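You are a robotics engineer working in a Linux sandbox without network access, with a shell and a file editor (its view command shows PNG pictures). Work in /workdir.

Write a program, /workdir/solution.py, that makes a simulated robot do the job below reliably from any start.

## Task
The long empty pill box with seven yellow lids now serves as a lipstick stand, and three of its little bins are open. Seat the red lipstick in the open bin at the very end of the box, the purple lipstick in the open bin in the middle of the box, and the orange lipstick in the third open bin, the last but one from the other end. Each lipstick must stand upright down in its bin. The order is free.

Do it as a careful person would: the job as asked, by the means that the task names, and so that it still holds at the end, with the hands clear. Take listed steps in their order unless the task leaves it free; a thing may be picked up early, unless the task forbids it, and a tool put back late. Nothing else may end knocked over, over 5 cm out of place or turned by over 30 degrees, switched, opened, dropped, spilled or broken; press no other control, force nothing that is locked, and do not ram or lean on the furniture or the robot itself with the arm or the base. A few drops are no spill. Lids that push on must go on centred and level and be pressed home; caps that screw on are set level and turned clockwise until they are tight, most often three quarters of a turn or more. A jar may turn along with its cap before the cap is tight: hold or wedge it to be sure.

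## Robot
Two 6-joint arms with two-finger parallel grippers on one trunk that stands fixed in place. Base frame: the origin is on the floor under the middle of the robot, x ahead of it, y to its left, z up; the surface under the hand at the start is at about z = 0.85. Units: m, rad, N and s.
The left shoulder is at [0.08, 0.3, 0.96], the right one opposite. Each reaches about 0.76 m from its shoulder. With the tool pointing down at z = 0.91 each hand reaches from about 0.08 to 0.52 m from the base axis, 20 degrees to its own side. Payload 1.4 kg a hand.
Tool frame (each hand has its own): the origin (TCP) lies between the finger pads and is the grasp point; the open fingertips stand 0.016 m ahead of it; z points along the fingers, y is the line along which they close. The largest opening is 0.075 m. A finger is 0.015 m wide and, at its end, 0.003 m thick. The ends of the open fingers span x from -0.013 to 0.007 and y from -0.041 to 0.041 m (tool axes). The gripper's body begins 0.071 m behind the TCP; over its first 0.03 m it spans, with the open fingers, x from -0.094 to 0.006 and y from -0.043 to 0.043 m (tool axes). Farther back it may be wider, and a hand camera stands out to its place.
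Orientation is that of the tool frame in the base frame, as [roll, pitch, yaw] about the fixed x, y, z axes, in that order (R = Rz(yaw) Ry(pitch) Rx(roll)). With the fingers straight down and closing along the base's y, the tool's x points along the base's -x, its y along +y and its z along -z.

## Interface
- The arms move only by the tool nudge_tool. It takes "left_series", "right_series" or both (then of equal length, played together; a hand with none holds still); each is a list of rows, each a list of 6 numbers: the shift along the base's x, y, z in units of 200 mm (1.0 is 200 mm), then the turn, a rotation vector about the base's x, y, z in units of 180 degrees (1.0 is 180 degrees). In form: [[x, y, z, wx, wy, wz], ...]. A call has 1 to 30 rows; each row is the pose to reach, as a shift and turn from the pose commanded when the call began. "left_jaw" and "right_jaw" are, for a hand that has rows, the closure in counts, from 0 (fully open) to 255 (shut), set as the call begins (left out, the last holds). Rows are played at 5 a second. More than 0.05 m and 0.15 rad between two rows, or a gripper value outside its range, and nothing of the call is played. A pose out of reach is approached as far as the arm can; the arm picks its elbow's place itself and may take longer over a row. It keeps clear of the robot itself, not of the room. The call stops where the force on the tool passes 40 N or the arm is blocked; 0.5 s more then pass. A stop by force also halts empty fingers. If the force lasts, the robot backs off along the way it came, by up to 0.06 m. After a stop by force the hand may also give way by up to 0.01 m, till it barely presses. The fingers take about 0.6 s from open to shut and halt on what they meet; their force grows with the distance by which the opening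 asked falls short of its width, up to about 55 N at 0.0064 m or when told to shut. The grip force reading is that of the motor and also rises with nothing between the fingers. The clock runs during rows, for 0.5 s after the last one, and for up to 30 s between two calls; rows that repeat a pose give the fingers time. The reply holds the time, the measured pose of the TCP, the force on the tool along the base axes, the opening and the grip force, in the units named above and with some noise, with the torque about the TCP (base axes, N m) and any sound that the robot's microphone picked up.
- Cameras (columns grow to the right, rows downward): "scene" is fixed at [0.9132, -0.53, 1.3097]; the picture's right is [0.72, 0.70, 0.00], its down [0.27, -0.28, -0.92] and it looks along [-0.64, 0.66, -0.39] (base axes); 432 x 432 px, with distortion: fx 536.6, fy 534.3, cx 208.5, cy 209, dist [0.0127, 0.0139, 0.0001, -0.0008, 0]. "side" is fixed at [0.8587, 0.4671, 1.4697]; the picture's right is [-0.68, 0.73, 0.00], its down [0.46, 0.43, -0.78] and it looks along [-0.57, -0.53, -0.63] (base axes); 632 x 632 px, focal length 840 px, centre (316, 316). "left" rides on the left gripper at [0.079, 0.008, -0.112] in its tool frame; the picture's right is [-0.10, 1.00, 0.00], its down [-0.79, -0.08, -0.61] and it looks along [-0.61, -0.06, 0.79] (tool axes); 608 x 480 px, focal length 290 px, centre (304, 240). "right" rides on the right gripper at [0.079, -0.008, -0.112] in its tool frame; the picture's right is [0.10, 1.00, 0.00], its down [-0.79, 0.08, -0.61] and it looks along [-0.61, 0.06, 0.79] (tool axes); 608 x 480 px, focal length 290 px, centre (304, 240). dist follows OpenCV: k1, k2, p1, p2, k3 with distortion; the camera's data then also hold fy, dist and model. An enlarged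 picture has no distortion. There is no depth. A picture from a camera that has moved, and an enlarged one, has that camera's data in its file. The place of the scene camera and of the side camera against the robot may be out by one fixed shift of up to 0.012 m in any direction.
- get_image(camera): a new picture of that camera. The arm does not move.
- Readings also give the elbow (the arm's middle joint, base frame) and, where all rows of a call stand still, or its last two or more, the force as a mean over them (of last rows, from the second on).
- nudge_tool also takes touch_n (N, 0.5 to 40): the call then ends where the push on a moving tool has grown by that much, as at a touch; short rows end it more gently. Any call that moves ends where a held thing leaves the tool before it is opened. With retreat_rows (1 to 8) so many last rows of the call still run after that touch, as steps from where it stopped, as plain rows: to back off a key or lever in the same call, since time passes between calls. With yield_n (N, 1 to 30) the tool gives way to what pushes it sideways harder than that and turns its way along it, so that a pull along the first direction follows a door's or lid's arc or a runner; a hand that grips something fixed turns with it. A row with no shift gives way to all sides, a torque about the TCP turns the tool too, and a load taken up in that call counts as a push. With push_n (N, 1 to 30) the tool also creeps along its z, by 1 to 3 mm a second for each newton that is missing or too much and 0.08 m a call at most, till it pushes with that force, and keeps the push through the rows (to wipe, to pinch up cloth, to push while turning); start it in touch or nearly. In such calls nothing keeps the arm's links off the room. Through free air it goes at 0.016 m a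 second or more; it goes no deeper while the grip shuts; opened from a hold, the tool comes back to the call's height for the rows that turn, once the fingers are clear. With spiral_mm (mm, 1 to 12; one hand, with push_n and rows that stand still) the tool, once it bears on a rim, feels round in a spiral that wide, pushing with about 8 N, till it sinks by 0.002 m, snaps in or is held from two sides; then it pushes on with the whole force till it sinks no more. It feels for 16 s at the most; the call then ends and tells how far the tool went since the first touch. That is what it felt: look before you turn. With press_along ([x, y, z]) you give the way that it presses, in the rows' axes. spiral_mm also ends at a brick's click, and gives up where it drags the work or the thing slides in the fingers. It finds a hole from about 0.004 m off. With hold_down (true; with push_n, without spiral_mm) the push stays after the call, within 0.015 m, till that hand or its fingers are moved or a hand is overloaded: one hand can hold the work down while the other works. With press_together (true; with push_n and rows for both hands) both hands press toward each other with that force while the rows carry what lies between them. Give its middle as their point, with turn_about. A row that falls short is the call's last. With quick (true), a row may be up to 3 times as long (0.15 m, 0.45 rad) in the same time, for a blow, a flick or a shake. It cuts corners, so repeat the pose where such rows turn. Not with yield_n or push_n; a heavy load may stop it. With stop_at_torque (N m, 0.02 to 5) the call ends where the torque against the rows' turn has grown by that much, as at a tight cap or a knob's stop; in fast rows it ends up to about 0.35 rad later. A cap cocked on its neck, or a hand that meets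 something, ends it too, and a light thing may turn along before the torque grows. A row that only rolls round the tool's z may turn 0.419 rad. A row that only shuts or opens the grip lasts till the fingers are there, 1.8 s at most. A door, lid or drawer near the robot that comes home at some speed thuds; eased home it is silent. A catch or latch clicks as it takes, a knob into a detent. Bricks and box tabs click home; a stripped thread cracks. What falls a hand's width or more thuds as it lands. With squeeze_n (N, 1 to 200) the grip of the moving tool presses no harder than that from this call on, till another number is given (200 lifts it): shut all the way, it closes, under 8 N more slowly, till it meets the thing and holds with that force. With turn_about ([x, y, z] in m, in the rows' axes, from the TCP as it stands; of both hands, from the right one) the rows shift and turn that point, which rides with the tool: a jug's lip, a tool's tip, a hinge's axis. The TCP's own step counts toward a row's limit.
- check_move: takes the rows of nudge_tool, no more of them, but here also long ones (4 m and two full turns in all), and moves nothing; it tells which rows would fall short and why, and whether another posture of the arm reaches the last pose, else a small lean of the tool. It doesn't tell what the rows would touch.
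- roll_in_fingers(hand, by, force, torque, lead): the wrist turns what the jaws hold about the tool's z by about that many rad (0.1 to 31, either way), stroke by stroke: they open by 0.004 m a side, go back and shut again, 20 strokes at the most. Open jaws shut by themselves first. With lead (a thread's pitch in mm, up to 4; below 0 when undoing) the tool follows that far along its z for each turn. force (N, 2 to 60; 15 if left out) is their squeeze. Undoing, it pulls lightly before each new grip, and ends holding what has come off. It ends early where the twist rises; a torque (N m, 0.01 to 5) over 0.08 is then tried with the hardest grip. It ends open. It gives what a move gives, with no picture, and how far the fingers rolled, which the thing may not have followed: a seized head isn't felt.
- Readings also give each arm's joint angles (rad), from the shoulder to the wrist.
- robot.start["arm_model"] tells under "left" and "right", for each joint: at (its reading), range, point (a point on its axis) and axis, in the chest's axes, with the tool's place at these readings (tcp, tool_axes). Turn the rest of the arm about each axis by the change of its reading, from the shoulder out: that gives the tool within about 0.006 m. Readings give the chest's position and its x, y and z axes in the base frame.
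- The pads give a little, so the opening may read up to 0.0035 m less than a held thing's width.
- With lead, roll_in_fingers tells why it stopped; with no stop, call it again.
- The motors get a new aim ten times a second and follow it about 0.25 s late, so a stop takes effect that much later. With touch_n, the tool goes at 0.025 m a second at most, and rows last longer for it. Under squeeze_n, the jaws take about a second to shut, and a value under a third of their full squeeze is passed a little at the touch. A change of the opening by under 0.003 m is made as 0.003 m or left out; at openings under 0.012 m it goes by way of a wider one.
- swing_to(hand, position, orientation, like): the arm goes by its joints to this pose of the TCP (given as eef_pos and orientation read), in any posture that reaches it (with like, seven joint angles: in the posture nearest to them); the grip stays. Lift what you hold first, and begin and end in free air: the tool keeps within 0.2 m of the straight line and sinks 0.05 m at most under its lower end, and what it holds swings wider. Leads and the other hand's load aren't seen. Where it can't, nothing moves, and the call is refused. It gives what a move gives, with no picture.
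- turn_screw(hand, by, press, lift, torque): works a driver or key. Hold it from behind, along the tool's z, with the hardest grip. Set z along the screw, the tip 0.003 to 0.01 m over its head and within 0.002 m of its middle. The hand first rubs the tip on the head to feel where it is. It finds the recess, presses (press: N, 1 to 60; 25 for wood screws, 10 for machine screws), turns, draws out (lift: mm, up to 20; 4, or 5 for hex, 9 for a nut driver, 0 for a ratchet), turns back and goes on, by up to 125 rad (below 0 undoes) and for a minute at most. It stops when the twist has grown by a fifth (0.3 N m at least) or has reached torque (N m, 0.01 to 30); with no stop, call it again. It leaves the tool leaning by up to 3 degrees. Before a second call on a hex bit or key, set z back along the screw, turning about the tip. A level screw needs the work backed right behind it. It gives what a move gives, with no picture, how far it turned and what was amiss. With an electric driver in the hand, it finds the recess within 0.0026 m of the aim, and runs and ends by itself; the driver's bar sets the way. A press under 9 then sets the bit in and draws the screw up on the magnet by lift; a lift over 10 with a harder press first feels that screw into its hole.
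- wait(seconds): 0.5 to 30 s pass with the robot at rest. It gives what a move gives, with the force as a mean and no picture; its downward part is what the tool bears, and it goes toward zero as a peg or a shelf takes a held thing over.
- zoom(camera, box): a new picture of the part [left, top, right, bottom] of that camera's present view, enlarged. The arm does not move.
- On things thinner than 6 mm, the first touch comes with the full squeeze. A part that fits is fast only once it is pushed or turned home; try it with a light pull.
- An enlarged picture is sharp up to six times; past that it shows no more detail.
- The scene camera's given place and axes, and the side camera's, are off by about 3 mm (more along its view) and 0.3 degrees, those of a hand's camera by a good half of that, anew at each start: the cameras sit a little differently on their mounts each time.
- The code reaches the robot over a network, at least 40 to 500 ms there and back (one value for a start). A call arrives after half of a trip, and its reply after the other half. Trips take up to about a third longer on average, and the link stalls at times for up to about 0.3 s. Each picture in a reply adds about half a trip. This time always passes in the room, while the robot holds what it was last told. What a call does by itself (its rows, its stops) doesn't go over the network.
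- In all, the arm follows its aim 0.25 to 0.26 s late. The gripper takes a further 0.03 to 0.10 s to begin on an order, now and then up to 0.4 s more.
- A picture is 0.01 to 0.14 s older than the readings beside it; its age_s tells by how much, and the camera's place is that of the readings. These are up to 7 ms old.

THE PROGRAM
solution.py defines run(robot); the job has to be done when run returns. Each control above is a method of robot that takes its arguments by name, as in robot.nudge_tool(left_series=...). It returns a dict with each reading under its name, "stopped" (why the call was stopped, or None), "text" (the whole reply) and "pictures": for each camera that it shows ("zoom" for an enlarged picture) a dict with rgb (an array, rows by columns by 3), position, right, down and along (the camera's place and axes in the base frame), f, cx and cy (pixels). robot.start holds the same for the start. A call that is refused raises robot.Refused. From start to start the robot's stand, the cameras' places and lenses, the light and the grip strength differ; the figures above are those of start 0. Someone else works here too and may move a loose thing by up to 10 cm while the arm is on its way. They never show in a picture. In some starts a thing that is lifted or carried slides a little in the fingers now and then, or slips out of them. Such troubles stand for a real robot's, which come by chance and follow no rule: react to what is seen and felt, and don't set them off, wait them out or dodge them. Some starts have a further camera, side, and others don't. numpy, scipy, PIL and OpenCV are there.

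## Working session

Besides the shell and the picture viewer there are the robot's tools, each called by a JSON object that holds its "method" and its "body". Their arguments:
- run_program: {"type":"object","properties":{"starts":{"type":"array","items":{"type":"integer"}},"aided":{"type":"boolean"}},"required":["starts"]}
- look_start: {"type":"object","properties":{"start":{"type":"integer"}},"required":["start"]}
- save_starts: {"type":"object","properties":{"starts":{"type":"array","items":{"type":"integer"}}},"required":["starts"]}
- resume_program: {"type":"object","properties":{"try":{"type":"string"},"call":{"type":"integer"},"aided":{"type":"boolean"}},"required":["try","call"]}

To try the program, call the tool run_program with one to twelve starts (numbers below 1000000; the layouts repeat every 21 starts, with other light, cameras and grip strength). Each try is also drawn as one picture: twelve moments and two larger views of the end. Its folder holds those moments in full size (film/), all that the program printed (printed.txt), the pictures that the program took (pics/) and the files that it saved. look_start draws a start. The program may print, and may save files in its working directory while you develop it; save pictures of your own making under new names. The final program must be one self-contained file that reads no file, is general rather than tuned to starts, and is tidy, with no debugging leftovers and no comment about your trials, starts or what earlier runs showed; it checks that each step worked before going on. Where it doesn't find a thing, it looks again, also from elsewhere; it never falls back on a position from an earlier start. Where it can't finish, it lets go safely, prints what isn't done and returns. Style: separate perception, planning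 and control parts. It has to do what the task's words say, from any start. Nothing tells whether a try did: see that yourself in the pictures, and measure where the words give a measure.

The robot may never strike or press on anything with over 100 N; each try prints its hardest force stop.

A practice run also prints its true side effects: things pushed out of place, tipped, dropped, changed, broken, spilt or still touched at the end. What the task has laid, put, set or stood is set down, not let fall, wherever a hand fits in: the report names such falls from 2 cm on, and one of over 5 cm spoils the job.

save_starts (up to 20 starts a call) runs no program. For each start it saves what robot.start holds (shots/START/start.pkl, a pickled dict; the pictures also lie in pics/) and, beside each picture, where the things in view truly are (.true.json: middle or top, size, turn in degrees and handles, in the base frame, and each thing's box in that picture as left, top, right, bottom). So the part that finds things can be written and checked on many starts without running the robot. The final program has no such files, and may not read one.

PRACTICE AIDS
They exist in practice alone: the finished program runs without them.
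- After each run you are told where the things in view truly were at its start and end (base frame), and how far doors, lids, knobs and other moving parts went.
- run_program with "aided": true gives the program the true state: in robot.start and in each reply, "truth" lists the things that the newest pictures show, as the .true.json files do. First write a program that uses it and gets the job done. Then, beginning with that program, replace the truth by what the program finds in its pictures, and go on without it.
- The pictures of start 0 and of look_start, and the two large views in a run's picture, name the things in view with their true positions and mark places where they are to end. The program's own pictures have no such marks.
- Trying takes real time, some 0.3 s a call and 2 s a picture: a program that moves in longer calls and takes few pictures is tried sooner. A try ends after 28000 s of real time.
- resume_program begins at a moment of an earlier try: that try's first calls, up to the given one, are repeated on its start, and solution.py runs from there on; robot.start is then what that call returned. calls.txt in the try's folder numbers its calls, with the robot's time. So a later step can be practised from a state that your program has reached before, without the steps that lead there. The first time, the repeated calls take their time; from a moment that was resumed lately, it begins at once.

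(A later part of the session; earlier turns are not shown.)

View /workdir/view/a.png

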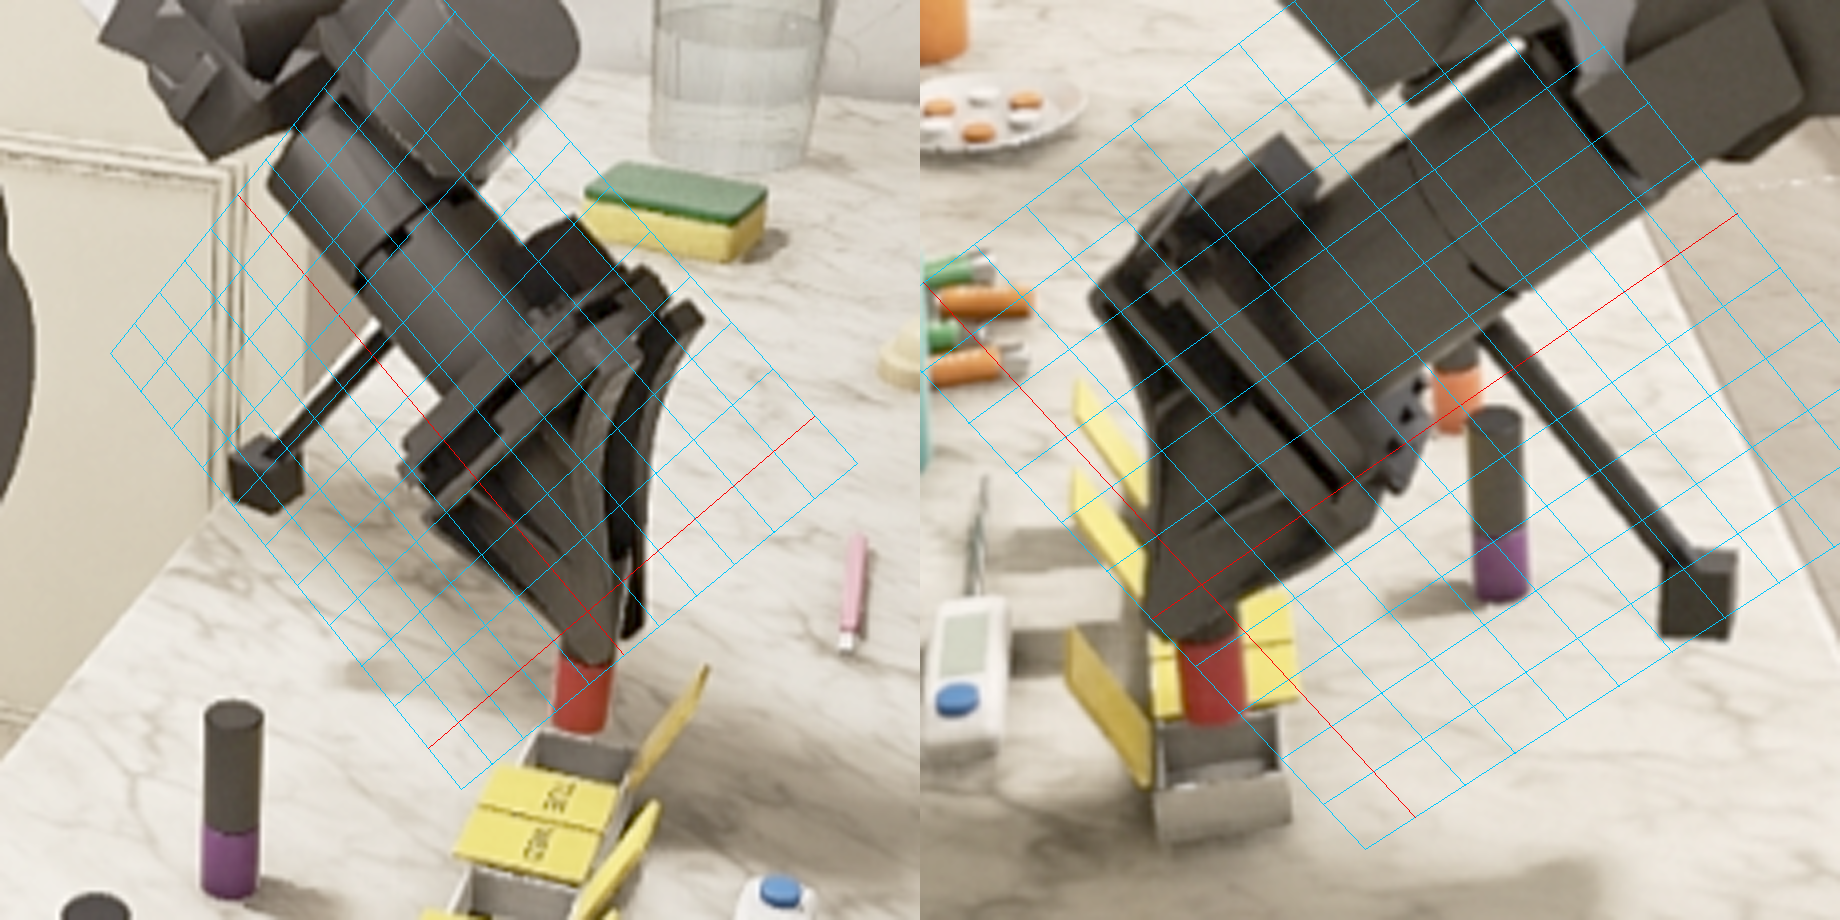

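```bash
cd /workdir/dev; ls -la; cat build.sh; cat p0_head.py; cat p1_percept.py
```

```text
total 313948
drwxr-xr-x 2 agent agent      4096 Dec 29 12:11 .
drwxr-xr-x 8 agent agent      4096 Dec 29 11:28 ..
-rw-r--r-- 1 agent agent 147243709 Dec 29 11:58 boxhand.pkl
-rw-r--r-- 1 agent agent 174119036 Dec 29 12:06 boxhand2.pkl
-rwxr-xr-x 1 agent agent        97 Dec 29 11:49 build.sh
-rw-r--r-- 1 agent agent      1241 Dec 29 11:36 col.py
-rw-r--r-- 1 agent agent      1235 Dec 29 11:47 common.py
-rw-r--r-- 1 agent agent      1435 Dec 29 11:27 kin0.py
-rw-r--r-- 1 agent agent      2552 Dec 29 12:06 p0_head.py
-rw-r--r-- 1 agent agent     15394 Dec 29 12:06 p1_percept.py
-rw-r--r-- 1 agent agent      3768 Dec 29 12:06 p1_percept_b.py
-rw-r--r-- 1 agent agent      2797 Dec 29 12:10 p2_plan.py
-rw-r--r-- 1 agent agent     24511 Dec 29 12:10 sol.py
-rw-r--r-- 1 agent agent      1606 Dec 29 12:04 t_box2.py
-rw-r--r-- 1 agent agent       524 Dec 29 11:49 t_boxfix.py
-rw-r--r-- 1 agent agent      1264 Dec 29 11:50 t_boxhand.py
-rw-r--r-- 1 agent agent      2602 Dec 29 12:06 t_cal.py
-rw-r--r-- 1 agent agent      1304 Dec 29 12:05 t_hist.py
-rw-r--r-- 1 agent agent       814 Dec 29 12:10 t_lag.py
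-rw-r--r-- 1 agent agent      1675 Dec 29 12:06 t_lipcol.py
-rw-r--r-- 1 agent agent      1142 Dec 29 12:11 t_shape.py
#!/bin/sh
cd /workdir/dev; cat p0_head.py p1*.py $(ls p2*.py p3*.py p4*.py 2>/dev/null) > sol.py
"""Seat three lipsticks upright in the three open bins of the yellow-lidded pill box.

Perception fits models of the box and the lipsticks to single pictures.  Planning picks an arm
and hand poses that are in reach and clear of things.  Control steers by what the hand's own
camera sees, because the hand lies some way off its readings.
"""
from dataclasses import dataclass
from itertools import product

import cv2
import numpy as np
from scipy.spatial.transform import Rotation

UP = np.array([0.0, 0.0, 1.0])
TABLE_Z = 0.85

# The lipstick, measured from its foot: a coloured base under a black cap.
RADIUS, SEAM, LENGTH = 0.0104, 0.028, 0.070

# The box in its own frame: x across it toward the hinges, y along it, z up from the counter.
BOX_HALF = np.array([0.020, 0.112])
BIN_PITCH, BIN_FLOOR, BIN_HALF = 0.03175, 0.003, np.array([0.018, 0.0147])
HINGE, LID_OPEN = np.array([0.020, 0.0, 0.0213]), np.radians(115)
LID_SPAN, LID_WIDTH, LID_THICKNESS, LID_TOP = (-0.0457, -0.001), 0.0291, 0.0025, 0.0232

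# Each lipstick's bin, counted from the middle toward the end whose last bin is open.
BIN_OF = {"red": 3, "purple": 0, "orange": -2}


def unit(v):
    return v / np.linalg.norm(v, axis=-1, keepdims=True)


def turn(rotation_vector):
    return Rotation.from_rotvec(rotation_vector).as_matrix()


def turn_of(matrix):
    return Rotation.from_matrix(matrix).as_rotvec()


def turn_between(a, b):
    """The shortest rotation that takes direction a to direction b."""
    axis = np.cross(a, b)
    size = np.linalg.norm(axis)
    return turn(axis / size * np.arctan2(size, a @ b)) if size > 1e-9 else np.eye(3)


def angle_between(a, b):
    return np.degrees(np.arccos(np.clip(a @ b, -1, 1)))


def heading(angle):
    return np.array([np.cos(angle), np.sin(angle), 0.0])


@dataclass(frozen=True)
class Pose:
    """A rigid placement: R holds the axes as columns, p the origin."""
    R: np.ndarray
    p: np.ndarray

    def __matmul__(self, other):
        return Pose(self.R @ other.R, self.R @ other.p + self.p)

    def __call__(self, points):
        return np.asarray(points) @ self.R.T + self.p

    def inverse(self):
        return Pose(self.R.T, -self.R.T @ self.p)

    def shifted(self, by):
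        return Pose(self.R, self.p + by)

    @property
    def z(self):
        return self.R[:, 2]


def pose_along(axis, origin):
    """Some pose whose z is the given axis."""
    x = unit(np.cross(np.eye(3)[np.argmin(np.abs(axis))], axis))
    return Pose(np.column_stack([x, np.cross(axis, x), axis]), np.asarray(origin, float))


# ----------------------------------------------------------------------------------------------
# Perception
# ----------------------------------------------------------------------------------------------

def ramp(value, low, high):
    return np.clip((value - low) / (high - low), 0, 1)


def white_gains(rgb):
    """Channel gains that make the pale, nearly grey parts of a picture neutral."""
    pixels = rgb[::4, ::4].reshape(-1, 3).astype(np.float32)
    top = pixels.max(axis=1)
    pale = (top > np.median(top)) & (top < 250) & (pixels.min(axis=1) > 0.6 * top)
    if pale.sum() < 200:
        return np.ones(3, np.float32)
    white = np.median(pixels[pale], axis=0)
    return white[1] / white


def colour_maps(rgb):
    """For each colour that matters, how surely each pixel has it (0 to 1)."""
    smooth = cv2.GaussianBlur(rgb, (0, 0), 0.7)
    hue, saturation, value = cv2.split(cv2.cvtColor(smooth, cv2.COLOR_RGB2HSV))
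    chroma = saturation * value

    def hue_in(low, high, soft):
        off = np.abs((hue - (low + high) / 2 + 180) % 360 - 180)
        return ramp((high - low) / 2 - off, -soft, soft)

    return {
        "yellow": hue_in(34, 85, 3) * ramp(chroma, 0.09, 0.16),
        "red": hue_in(-22, 7, 2) * ramp(saturation, 0.35, 0.5) * ramp(chroma, 0.05, 0.1),
        "orange": hue_in(7, 23, 2) * ramp(saturation, 0.4, 0.55) * ramp(chroma, 0.1, 0.16),
        "purple": hue_in(262, 332, 5) * ramp(saturation, 0.2, 0.35) * ramp(chroma, 0.03, 0.06),
        "black": ramp(-value, -0.36, -0.22) * ramp(-chroma, -0.11, -0.06),
    }


class View:
    """A picture with its colours sorted, and the pinhole camera that took it."""

    def __init__(self, picture, gains=None):
        self.f = float(picture["f"])
        self.centre = np.array([picture["cx"], picture["cy"]], float) - 0.5
        rgb = np.asarray(picture["rgb"])
        if picture.get("dist") is not None:
            def matrix(fy):
                return np.array([[self.f, 0, self.centre[0]], [0, fy, self.centre[1]], [0, 0, 1]])
            rgb = cv2.undistort(rgb, matrix(picture.get("fy", self.f)),
                                np.asarray(picture["dist"], float), None, matrix(self.f))
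        self.gains = white_gains(rgb) if gains is None else gains
        self.rgb = (rgb * (self.gains / 255)).astype(np.float32)
        self.size = np.array(rgb.shape[1::-1])
        self.colours = colour_maps(self.rgb)
        axes = np.column_stack([picture["right"], picture["down"], picture["along"]])
        self.camera = Pose(Rotation.from_matrix(axes).as_matrix(), np.array(picture["position"], float))

    def depth(self, points):
        return (np.asarray(points) - self.camera.p) @ self.camera.z

    def project(self, points):
        local = (np.asarray(points) - self.camera.p) @ self.camera.R
        return local[..., :2] / np.maximum(local[..., 2:], 1e-3) * self.f + self.centre

    def rays(self, pixels):
        """Directions through the pixels, scaled to unit depth."""
        flat = (np.asarray(pixels, float) - self.centre) / self.f
        return np.concatenate([flat, np.ones_like(flat[..., :1])], axis=-1) @ self.camera.R.T

    def at_height(self, pixels, z):
        rays = self.rays(pixels)
        return self.camera.p + rays * (z - self.camera.p[2]) / np.minimum(rays[..., 2:], -1e-6)

    def contains(self, pixels, margin=0):
        return np.all((pixels >= margin) & (pixels <= self.size - 1 - margin), axis=-1)

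    def lookup(self, colour, pixels):
        """The colour's map at the nearest pixels; zero outside the picture."""
        index = np.clip(np.rint(pixels), 0, self.size - 1).astype(int)
        return self.colours[colour][index[..., 1], index[..., 0]] * self.contains(pixels)


def outline(view, corners, spacing):
    """Points along the outline of a convex body, with outward normals in the picture."""
    pixels = view.project(corners)
    ring = cv2.convexHull(pixels.astype(np.float32), returnPoints=False).ravel()
    points, normals = [np.zeros((0, 3))], [np.zeros((0, 2))]
    for a, b in zip(ring, np.roll(ring, -1)):
        edge = pixels[b] - pixels[a]
        length = np.linalg.norm(edge)
        count = min(int(length / spacing + 0.7), 40)
        if count:
            share = (np.arange(count)[:, None] + 0.5) / count
            normal = np.array([edge[1], -edge[0]]) / length
            normal *= np.sign(normal @ (pixels[a] - pixels.mean(axis=0)))
            points.append(corners[a] + share * (corners[b] - corners[a]))
            normals.append(np.tile(normal, (count, 1)))
    return np.concatenate(points), np.concatenate(normals)


def paint(view, bodies):
    """The mask of the pixels that convex bodies cover."""
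    mask = np.zeros(view.size[::-1], np.uint8)
    for corners in bodies:
        if view.depth(corners).min() > 0.02:
            hull = cv2.convexHull(view.project(corners).astype(np.float32))
            cv2.fillConvexPoly(mask, np.rint(hull * 16).astype(np.int32), 1, shift=4)
    return mask.astype(bool)


def find_edges(view, colour, pixels, normals, reach):
    """How far along each normal the colour ends (pixels), and whether such an end is there."""
    def along(image, offsets):
        grid = (pixels[:, None] + offsets[..., None] * normals[:, None]).astype(np.float32)
        return cv2.remap(image, grid[..., 0], grid[..., 1], cv2.INTER_LINEAR,
                         borderMode=cv2.BORDER_REPLICATE)

    offsets = np.arange(-reach - 3, reach + 4, dtype=float)
    member = along(view.colours[colour], offsets[None])
    sums = member[:, :-2] + member[:, 1:-1] + member[:, 2:]
    drop = (sums[:, :-4] - sums[:, 4:]) / 3
    best = np.argmax(drop - 0.25 * np.abs(offsets[3:-3]) / reach, axis=1)
    found = drop[np.arange(len(best)), best] > 0.45
    edge = offsets[3:-3][best]
    window = np.linspace(-2.5, 2.5, 11)
    for _ in range(2):
        profile = along(view.rgb, edge[:, None] + window)
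        inner, outer = profile[:, :1], profile[:, -1:]
        contrast = ((inner - outer) ** 2).sum(axis=2) + 1e-6
        inside = np.clip(((profile - outer) * (inner - outer)).sum(axis=2) / contrast, 0, 1)
        edge = edge + np.clip(0.5 * (inside.sum(axis=1) - 0.5) - 2.5, -1.2, 1.2)
    return edge, found & view.contains(pixels + edge[:, None] * normals, 3)


def fit_outline(view, model, start, stiffness, reaches, prior=None):
    """Move a model until its outline lies on the picture's colour edges.

    model(pose) lists (colour, points, normals).  stiffness (6 x 6, inverse covariance of shift
    and turn) ties the pose to prior.  Returns the pose and the share of edges that agree.
    """
    prior = prior or start
    pose, swell, agree = start, 0.0, 0.0
    for reach in reaches:
        slopes, gaps, tried = [], [], 0
        for colour, points, normals in model(pose):
            pixels = view.project(points)
            seen = view.contains(pixels, 3) & (view.depth(points) > 0.02)
            if not seen.any():
                continue
            points, normals, pixels = points[seen], normals[seen], pixels[seen]
            edge, found = find_edges(view, colour, pixels, normals, reach)
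            lean = -((pixels - view.centre) * normals).sum(axis=1, keepdims=True) / view.f
            pull = np.hstack([normals, lean]) @ view.camera.R.T * view.f / view.depth(points)[:, None]
            slope = np.hstack([pull, np.cross(points - pose.p, pull), np.ones((len(pull), 1))])
            slopes.append(slope[found])
            gaps.append(edge[found] - swell)
            tried += len(found)
        if sum(map(len, gaps)) < 8:
            return pose, 0.0
        slope, gap = np.concatenate(slopes), np.concatenate(gaps)
        tie = np.zeros((7, 7))
        tie[:6, :6], tie[6, 6] = stiffness, 20.0
        strayed = np.r_[pose.p - prior.p, turn_of(pose.R @ prior.R.T), swell]
        step = np.zeros(7)
        for scale in np.geomspace(reach, max(reach / 6, 0.6), 5):
            weight = 1 / (1 + ((gap - slope @ step) / scale) ** 2) ** 2 / max(scale, 1.0) ** 2
            step = np.linalg.solve(slope.T @ (slope * weight[:, None]) + tie,
                                   slope.T @ (gap * weight) - tie @ strayed)
        pose = Pose(turn(step[3:6]) @ pose.R, pose.p + step[:3])
        swell += step[6]
        agree = (np.abs(gap - slope @ step) < 1.5).sum() / tried
    return pose, agree


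def stiffness_of(shift, angle, axes=np.eye(3)):
    """Inverse covariance from the play along (m) and about (degrees) the given axes."""
    matrix = np.zeros((6, 6))
    matrix[:3, :3] = axes @ np.diag(1 / np.square(shift * np.ones(3))) @ axes.T
    matrix[3:, 3:] = axes @ np.diag(1 / np.square(np.radians(angle) * np.ones(3))) @ axes.T
    return matrix


def best_apart(scores, places, count, apart):
    """Indices of the best scores whose places lie apart from each other."""
    chosen, scores = [], np.array(scores, float)
    while len(chosen) < count and np.isfinite(scores).any():
        chosen.append(int(np.argmax(scores)))
        scores[np.linalg.norm(places - places[chosen[-1]], axis=1) < apart] = -np.inf
    return chosen


def in_workspace(points):
    return (points[..., 0] > 0.2) & (points[..., 0] < 0.9) & (np.abs(points[..., 1]) < 0.55)


@dataclass(frozen=True)
class Box:
    """The pill box; way (+1 or -1) tells toward which end of its y the last bin is open."""
    pose: Pose
    way: int

    def bin_floor(self, colour):
        return self.pose([0.0, self.way * BIN_OF[colour] * BIN_PITCH, BIN_FLOOR])

    def on_lid(self, index, is_open, points):
        """Points given on a shut lid (from its hinge), for that lid open or shut."""
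        hinge = Pose(turn([0, LID_OPEN * is_open, 0]), HINGE + [0, self.way * index * BIN_PITCH, 0])
        return (self.pose @ hinge)(points)

    def lids(self, swell=0.0):
        top = LID_TOP - HINGE[2]
        corners = list(product((LID_SPAN[0] - swell, LID_SPAN[1] + swell),
                               (-LID_WIDTH / 2 - swell, LID_WIDTH / 2 + swell),
                               (top - LID_THICKNESS - swell, top + swell)))
        return [self.on_lid(i, i in BIN_OF.values(), corners) for i in range(-3, 4)]

    def probes(self):
        """Points that should look yellow, and points that mostly should not."""
        face = list(product((-0.039, -0.007), (-0.009, 0.009), (0.002,)))
        yes = [self.on_lid(i, i in BIN_OF.values(), face) for i in range(-3, 4)]
        no = [self.on_lid(i, i not in BIN_OF.values(), [(-0.036, 0, 0), (-0.022, 0, 0)])
              for i in range(-3, 4)]
        no += [self.on_lid(i, False, [(-0.058, 0, 0)]) for i in range(-3, 4)]
        no += [self.on_lid(i, False, [(-0.023, 0, 0)]) for i in (-4, 4)]
        return np.concatenate(yes), np.concatenate(no)

    def hides(self, view, points):
        """Which points lie down in a bin, out of the camera's sight."""
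        local, eye = self.pose.inverse()(points), self.pose.inverse()(view.camera.p)
        rim = LID_TOP + 0.001
        within = np.all(np.abs(local[:, :2]) < BOX_HALF, axis=1) & (local[:, 2] < rim)
        share = (rim - local[:, 2:]) / np.maximum(eye[2] - local[:, 2:], 1e-6)
        crossing = local + share * (eye - local)
        crossing[:, 1] -= np.rint(local[:, 1] / BIN_PITCH) * BIN_PITCH
        return within & np.any(np.abs(crossing[:, :2]) > BIN_HALF, axis=1)


def in_front(view):
    """Pixels that show the hand or a lipstick, which may stand before what is sought."""
    return np.maximum.reduce([view.colours[name] for name in ("black", *BIN_OF)]) > 0.4


def box_match(view, box):
    """How well the lids explain the yellow around them (0 to 1)."""
    lids, yellow = paint(view, box.lids()), view.colours["yellow"] > 0.5
    hit = (lids & yellow).sum()
    missed = (lids & ~yellow & ~in_front(view)).sum()
    extra = (paint(view, box.lids(swell=0.008)) & yellow & ~lids).sum()
    shown = sum(view.lookup("yellow", view.project(box.probes()[0])).reshape(7, 4).max(axis=1) > 0.5)
    return hit / max(hit + missed + extra, 1) * min(shown / 4, 1)


def fit_box(view, box, stiffness):
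    """Refine a guess of the box; returns it with its match."""
    blocked = cv2.dilate(in_front(view).astype(np.uint8), np.ones((3, 3), np.uint8)).astype(bool)

    def model(pose):
        lids = [lid for lid in Box(pose, box.way).lids() if view.depth(lid).min() > 0.03]
        if not lids:
            return []
        points, normals = map(np.concatenate, zip(*(outline(view, lid, 3.0) for lid in lids)))
        taken = paint(view, lids) | blocked
        free = np.ones(len(points), bool)
        for offset in (2.0, 4.0):
            beyond = np.clip(np.rint(view.project(points) + offset * normals), 0, view.size - 1)
            free &= ~taken[beyond[:, 1].astype(int), beyond[:, 0].astype(int)]
        return [("yellow", points[free], normals[free])]

    lid_pixels = LID_WIDTH * view.f / max(view.depth(box.pose.p), 0.1)
    widest = int(np.clip(0.3 * lid_pixels, 5, 20))
    reaches = [widest, widest, widest, (widest + 3) // 2, (widest + 3) // 2, 4, 3, 3]
    box = Box(fit_outline(view, model, box.pose, stiffness, reaches)[0], box.way)
    return box, box_match(view, box)


def guess_boxes(view, heights):
    """Likely level placements of the box, with the counter at any of these heights."""
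    rows, columns = np.nonzero(view.colours["yellow"][::2, ::2] > 0.7)
    yaws = np.radians(np.arange(0, 360, 5))
    turns = turn(yaws[:, None] * UP)
    guesses, scores = [], []
    for z in heights:
        spots = view.at_height(2.0 * np.column_stack([columns, rows]), z + LID_TOP)
        cells, votes = np.unique(np.rint(spots[in_workspace(spots), :2] / 0.008), axis=0,
                                 return_counts=True)
        spots = 0.008 * cells[np.argsort(-votes)[:500]]
        spots = np.column_stack([spots, np.full(len(spots), z)])
        for way, shut_lid in product((1, -1), (1, -1)):
            yes, no = Box(Pose(np.eye(3), np.zeros(3)), way).probes()
            anchor = np.array([HINGE[0] + np.mean(LID_SPAN), way * shut_lid * BIN_PITCH, 0])
            for R in turns if len(spots) else ():
                origins = spots - R @ anchor
                score = (view.lookup("yellow", view.project(origins[:, None] + yes @ R.T)).mean(axis=1)
                         - view.lookup("yellow", view.project(origins[:, None] + no @ R.T)).mean(axis=1))
                guesses.append(Box(Pose(R, origins[np.argmax(score)]), way))
                scores.append(score.max())
    if not guesses:
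        return []
    places = np.array([np.r_[g.pose.p, 0.08 * g.pose.R[:2, 0], g.way] for g in guesses])
    return [guesses[i] for i in best_apart(scores, places, 8, 0.014)]


def find_box(view, play, expected=None):
    """The box in this view, or None; play is the doubt in the camera's tilt (degrees)."""
    stiffness = stiffness_of(0.05, [play, play, 20])
    best, best_match = None, 0.0
    if expected is not None:
        best, best_match = fit_box(view, expected, stiffness)
    if best_match < 0.85:
        heights = TABLE_Z + (np.array([0, -0.015, 0.015, -0.03, 0.03]) if play > 1 else np.zeros(1))
        for guess in guess_boxes(view, heights):
            box, match = fit_box(view, guess, stiffness)
            if match > best_match:
                best, best_match = box, match
            if best_match > 0.88:
                break
    return best if best_match > 0.7 else None
```

```bash
cd /workdir/dev; cat p1_percept_b.py; cat p2_plan.py; cat common.py; cat ../solution.py
```

```text
def ring(radius, height, count=24):
    angles = np.arange(count) * 2 * np.pi / count
    return np.column_stack([radius * np.cos(angles), radius * np.sin(angles), np.full(count, height)])


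def tube(low, high, radius=RADIUS):
    return np.vstack([ring(radius, low), ring(radius, high)])


def lipstick_outline(view, colour, pose, box):
    """The edges of a lipstick whose foot is at the pose's origin and whose cap is along its z."""
    if view.depth(pose(tube(0, LENGTH))).min() < 0.03:
        return []
    pixel_radius = RADIUS * view.f / view.depth(pose.p)
    points, normals = outline(view, pose(tube(0, LENGTH)), np.clip(pixel_radius / 10, 1.0, 4.0))
    height = (points - pose.p) @ pose.z
    seam = pose(ring(RADIUS, SEAM, 48))
    outward = unit(seam - pose([0, 0, SEAM]))
    seam, outward = (a[(outward * unit(view.camera.p - seam)).sum(axis=1) > 0.3] for a in (seam, outward))
    tangent = unit(view.project(seam + 1e-4 * np.cross(pose.z, outward)) - view.project(seam))
    across = tangent[:, ::-1] * [1, -1]
    toward_cap = view.project(seam + 1e-3 * pose.z) - view.project(seam)
    across *= np.sign((across * toward_cap).sum(axis=1, keepdims=True))
    base, cap = height < SEAM - 0.002, height > SEAM + 0.002
    if box is not None:
        base &= ~box.hides(view, points)
    return [(colour, points[base], normals[base]), (colour, seam, across),
            ("black", points[cap], normals[cap])]


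def lipstick_match(view, colour, pose, box=None):
    """How well a lipstick there explains the picture (0 to 1)."""
    if view.depth(pose(tube(-0.008, LENGTH))).min() < 0.03:
        return 0.0
    angles, heights = np.meshgrid(np.arange(24) * np.pi / 12, np.arange(0.002, LENGTH - 0.001, 0.003))
    outward = np.column_stack([np.cos(angles).ravel(), np.sin(angles).ravel(), np.zeros(angles.size)])
    points = pose(RADIUS * outward + heights.reshape(-1, 1) * UP)
    facing = ((outward @ pose.R.T) * unit(view.camera.p - points)).sum(axis=1)
    pixels = view.project(points)
    shown = (facing > 0.4 * facing.max()) & view.contains(pixels)
    if box is not None:
        shown &= ~box.hides(view, points)
    base, cap = shown & (heights.ravel() < SEAM - 0.001), shown & (heights.ravel() > SEAM + 0.002)
    if base.sum() < 6 or cap.sum() < 20:
        return 0.0
    patch = view.colours[colour] > 0.5
    own = (patch & paint(view, [pose(tube(-0.001, SEAM + 0.001, RADIUS + 0.001))])).sum()
    near = (patch & paint(view, [pose(tube(-0.008, SEAM + 0.008, RADIUS + 0.007))])).sum()
    coloured = (view.lookup(colour, pixels[base]) > 0.5).mean()
    capped = (view.lookup("black", pixels[cap]) > 0.3).mean()
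    return coloured * min(capped / 0.7, 1) * own / max(near, 1)


def fit_lipstick(view, colour, pose, stiffness, box=None, prior=None):
    """Refine a guess of a lipstick; returns its pose, its match and the share of agreeing edges."""
    widest = int(np.clip(0.8 * RADIUS * view.f / max(view.depth(pose.p), 0.05), 4, 40))
    reaches = [widest, widest, widest, (widest + 3) // 2, (widest + 9) // 4, 3, 3]
    pose, agree = fit_outline(view, lambda at: lipstick_outline(view, colour, at, box),
                              pose, stiffness, reaches, prior)
    return pose, lipstick_match(view, colour, pose, box), agree


def blobs(view, colour):
    """Middle and area of each patch of a colour, the largest first."""
    mask = cv2.morphologyEx((view.colours[colour] > 0.5).astype(np.uint8), cv2.MORPH_CLOSE,
                            np.ones((3, 3), np.uint8))
    _, _, stats, middles = cv2.connectedComponentsWithStats(mask)
    found = [(middle, stat[cv2.CC_STAT_AREA]) for middle, stat in zip(middles[1:], stats[1:])]
    return sorted((blob for blob in found if blob[1] >= 15), key=lambda blob: -blob[1])


# ----------------------------------------------------------------------------------------------
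# Planning
# ----------------------------------------------------------------------------------------------

class Kinematics:
    """An arm's joints, from the robot's own description; works on many postures at once."""

    def __init__(self, model, chest):
        used = np.linalg.norm(model["axis"], axis=1) > 0.5
        self.rest = np.array(model["at"])[used]
        self.low, self.high = np.array(model["range"])[used].T
        self.axes = unit(np.array(model["axis"])[used]) @ chest.R.T
        self.points = chest(np.array(model["point"])[used])
        tool_axes = Rotation.from_matrix(np.transpose(model["tool_axes"])).as_matrix()
        self.tool = chest @ Pose(tool_axes, np.array(model["tcp"]))

    def forward(self, postures):
        """Tool axes, tool places and Jacobians for rows of joint angles."""
        R, p = np.tile(np.eye(3), (len(postures), 1, 1)), np.zeros((len(postures), 3))
        axes, points = [], []
        for axis, point, angles in zip(self.axes, self.points, (postures - self.rest).T):
            axes.append(R @ axis)
            points.append(R @ point + p)
            R = R @ turn(angles[:, None] * axis)
            p = points[-1] - R @ point
        tcp = R @ self.tool.p + p
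        columns = [np.hstack([np.cross(a, tcp - c), a]) for a, c in zip(axes, points)]
        return R @ self.tool.R, tcp, np.stack(columns, axis=2)

    def poses(self, postures):
        R, p, _ = self.forward(np.atleast_2d(postures))
        return [Pose(*placement) for placement in zip(R, p)]

    def solve(self, poses, seed=None):
        """Joint angles for each pose, and how far (rad) each posture is from the joints' stops."""
        goal_R, goal_p = np.array([pose.R for pose in poses]), np.array([pose.p for pose in poses])
        postures = np.tile(self.rest if seed is None else seed, (len(poses), 1))
        weights = np.array([1, 1, 1, 0.2, 0.2, 0.2])
        for damping in np.geomspace(3e-3, 1e-6, 24):
            R, p, jacobian = self.forward(postures)
            error = np.hstack([goal_p - p, turn_of(goal_R @ R.transpose(0, 2, 1))]) * weights
            if np.abs(error).max() < 1e-6:
                break
            jacobian = jacobian * weights[:, None]
            across = jacobian.transpose(0, 2, 1)
            step = np.linalg.solve(across @ jacobian + damping * np.eye(6), across @ error[..., None])
            postures = np.clip(postures + np.clip(step[..., 0], -0.4, 0.4), self.low, self.high)
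        room = np.minimum(postures - self.low, self.high - postures)
        room[:, ELBOW] -= ELBOW_RESERVE
        return postures, np.where(np.linalg.norm(error, axis=1) < 5e-4, room.min(axis=1), -1.0)

ELBOW, ELBOW_RESERVE = 2, 0.4
import pickle, json, glob, numpy as np, cv2
def load(n): return pickle.load(open(f'/workdir/shots/{n}/start.pkl','rb'))
def truth(n):
    out={}
    for f in glob.glob(f'/workdir/shots/{n}/pics/*.true.json'):
        for t in json.load(open(f))['things']:
            k=t['name']
            if k=='lipstick cap': k+=str(t['centre'])
            out[k]=t
    return out
def save(name,rgb): cv2.imwrite(f'/workdir/view/{name}.png',np.ascontiguousarray(rgb[:,:,::-1]))
def montage(ims,cols,size=None):
    if size: ims=[cv2.resize(i,size,interpolation=cv2.INTER_AREA) for i in ims]
    while len(ims)%cols: ims.append(np.zeros_like(ims[0]))
    return np.vstack([np.hstack(ims[i:i+cols]) for i in range(0,len(ims),cols)])
def pic(run,name):
    d=json.load(open(f'/workdir/runs/{run}/pics/{name}.json'))
    d={k:(np.array(v) if isinstance(v,list) else v) for k,v in d.items()}
    d['rgb']=cv2.imread(f'/workdir/runs/{run}/pics/{name}.png')[:,:,::-1].copy()
    return d
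np.set_printoptions(suppress=True,linewidth=170,precision=4)
def log(run):
    L=pickle.load(open(f'/workdir/runs/{run}/log.pkl','rb'))
    for e in L:
        if e.get('kind')=='pic': e['pic']['rgb']=cv2.imdecode(e['pic']['rgb'],cv2.IMREAD_UNCHANGED)
    return L
import numpy as np, pickle, cv2
from scipy.spatial.transform import Rotation as Rot
LOG=[]
def tool(th,az):
    th,az=np.radians([th,az])
    z=np.array([np.sin(th)*np.cos(az),np.sin(th)*np.sin(az),-np.cos(th)]);y=np.array([-np.sin(az),np.cos(az),0])
    return np.column_stack([np.cross(y,z),y,z])
class Arm:
    def __init__(s,robot,side):
        s.r=robot;s.side=side;s.read(robot.start);s.cp=s.p.copy();s.cR=s.R.copy()
    def read(s,o):
        s.o=o;s.p=np.array(o[s.side+'_eef_pos']);s.R=Rot.from_euler('xyz',o[s.side+'_orientation']).as_matrix()
    def step(s,dp,dr,v=.025,hold=1,**kw):
        n=int(max(1,np.ceil(max(np.linalg.norm(dp)/v,np.linalg.norm(dr)/.1))))
        rows=[list(map(float,np.r_[dp/.2,dr/np.pi]*min(1,(i+1)/n))) for i in range(n+hold)]
        o=s.r.nudge_tool(**{s.side+'_series':rows},**kw);s.read(o)
        s.cp=s.cp+dp;s.cR=Rot.from_rotvec(dr).as_matrix()@s.cR
        LOG.append(dict(kind='move',side=s.side,cp=s.cp,cR=s.cR,p=s.p,R=s.R,o=o,kw=kw))
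        if o['stopped']: print(o['stopped'])
        return o
    def go(s,p,R,n=2,**kw):
        for i in range(n):
            s.step(np.array(p)-s.p,Rot.from_matrix(R@s.R.T).as_rotvec(),**kw)
    def look(s,label,cam=None,box=None):
        cam=cam or s.side
        o=s.r.zoom(camera=cam,box=box) if box else s.r.get_image(camera=cam)
        pic=dict(list(o['pictures'].values())[0]);pic['rgb']=cv2.imencode('.png',pic['rgb'])[1]
        LOG.append(dict(kind='pic',label=label,side=s.side,cam=cam,p=s.p,R=s.R,pic=pic,truth=o['truth'],o=s.o,text=o['text'],box=box))
        return o['truth']
def run(robot):
    T={t['name']:t for t in robot.start['truth']}
    LOG.append(dict(kind='start',o={k:v for k,v in robot.start.items() if k!='pictures'}))
    arms={k:Arm(robot,k) for k in ('left','right')}
    try:
      for a in arms.values(): a.go(a.p+[0,0,.12],a.R,1)
      for col,day,side in (('red','monday','left'),('purple','thursday','left'),('orange','saturday','right')):
        a=arms[side];sg=1 if side=='left' else -1
        L=np.array(T[col+' lipstick']['centre']);L[2]=.897
        R=tool(54,-15*sg)
        a.go(L-R[:,2]*.12+[0,0,.04],R,2)
        tr=a.look(col+' far')
        for t in tr:
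            if t['name']==col+' lipstick':
                if np.linalg.norm(L[:2]-t['centre'][:2])>.003: print('moved',col,t)
                L[:2]=t['centre'][:2]
        a.go(L-R[:,2]*.05,R,2)
        tr=a.look(col+' near')
        for t in tr:
            if t['name']==col+' lipstick':
                if np.linalg.norm(L[:2]-t['centre'][:2])>.003: print('moved2',col,t)
                L[:2]=t['centre'][:2]
        a.go(L,R,2,v=.012)
        a.look(col+' around')
        a.step(np.zeros(3),np.zeros(3),hold=6,**{side+'_jaw':255},squeeze_n=15)
        a.go(L+[0,0,.055],R,1,v=.012)
        a.look(col+' lifted')
        B=np.array(T[day+' cell of the morning pill box']['top'])
        a.go(B+[0,0,.047+.05],R,1)
        for h in (.035,.025,.012,.0):
            tr=a.look(col+' hover')
            if h==.025: a.look(col+' hoverzoom',box=[204,70,404,310-20]); a.look(col+' hoverscene','scene')
            t={t['name']:t for t in tr}
            if col+' lipstick' not in t: print('lost',col);break
            c=np.array(t[col+' lipstick']['centre'])
            caps=[np.array(x['centre']) for x in tr if x['name']=='lipstick cap'];cap=min(caps,key=lambda k:np.linalg.norm(k-c))
            if day+' cell of the morning pill box' in t: B=np.array(t[day+' cell of the morning pill box']['top'])
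            foot=c-[0,0,.032]
            a.go(a.p+B+[0,0,h]-foot,R,2 if h>.02 else 1,v=.008)
        a.look(col+' seated')
        a.step(np.zeros(3),np.zeros(3),hold=4,**{side+'_jaw':90})
        a.look(col+' opened')
        a.go(a.p-R[:,2]*.04+[0,0,.035],R,1,v=.012)
        a.look(col+' left')
        a.go([.42,.25*sg,1.02],R,1,**{side+'_jaw':0})
      a.look('end','scene');a.look('end','side')
    finally:
        pickle.dump(LOG,open('log.pkl','wb'))
```

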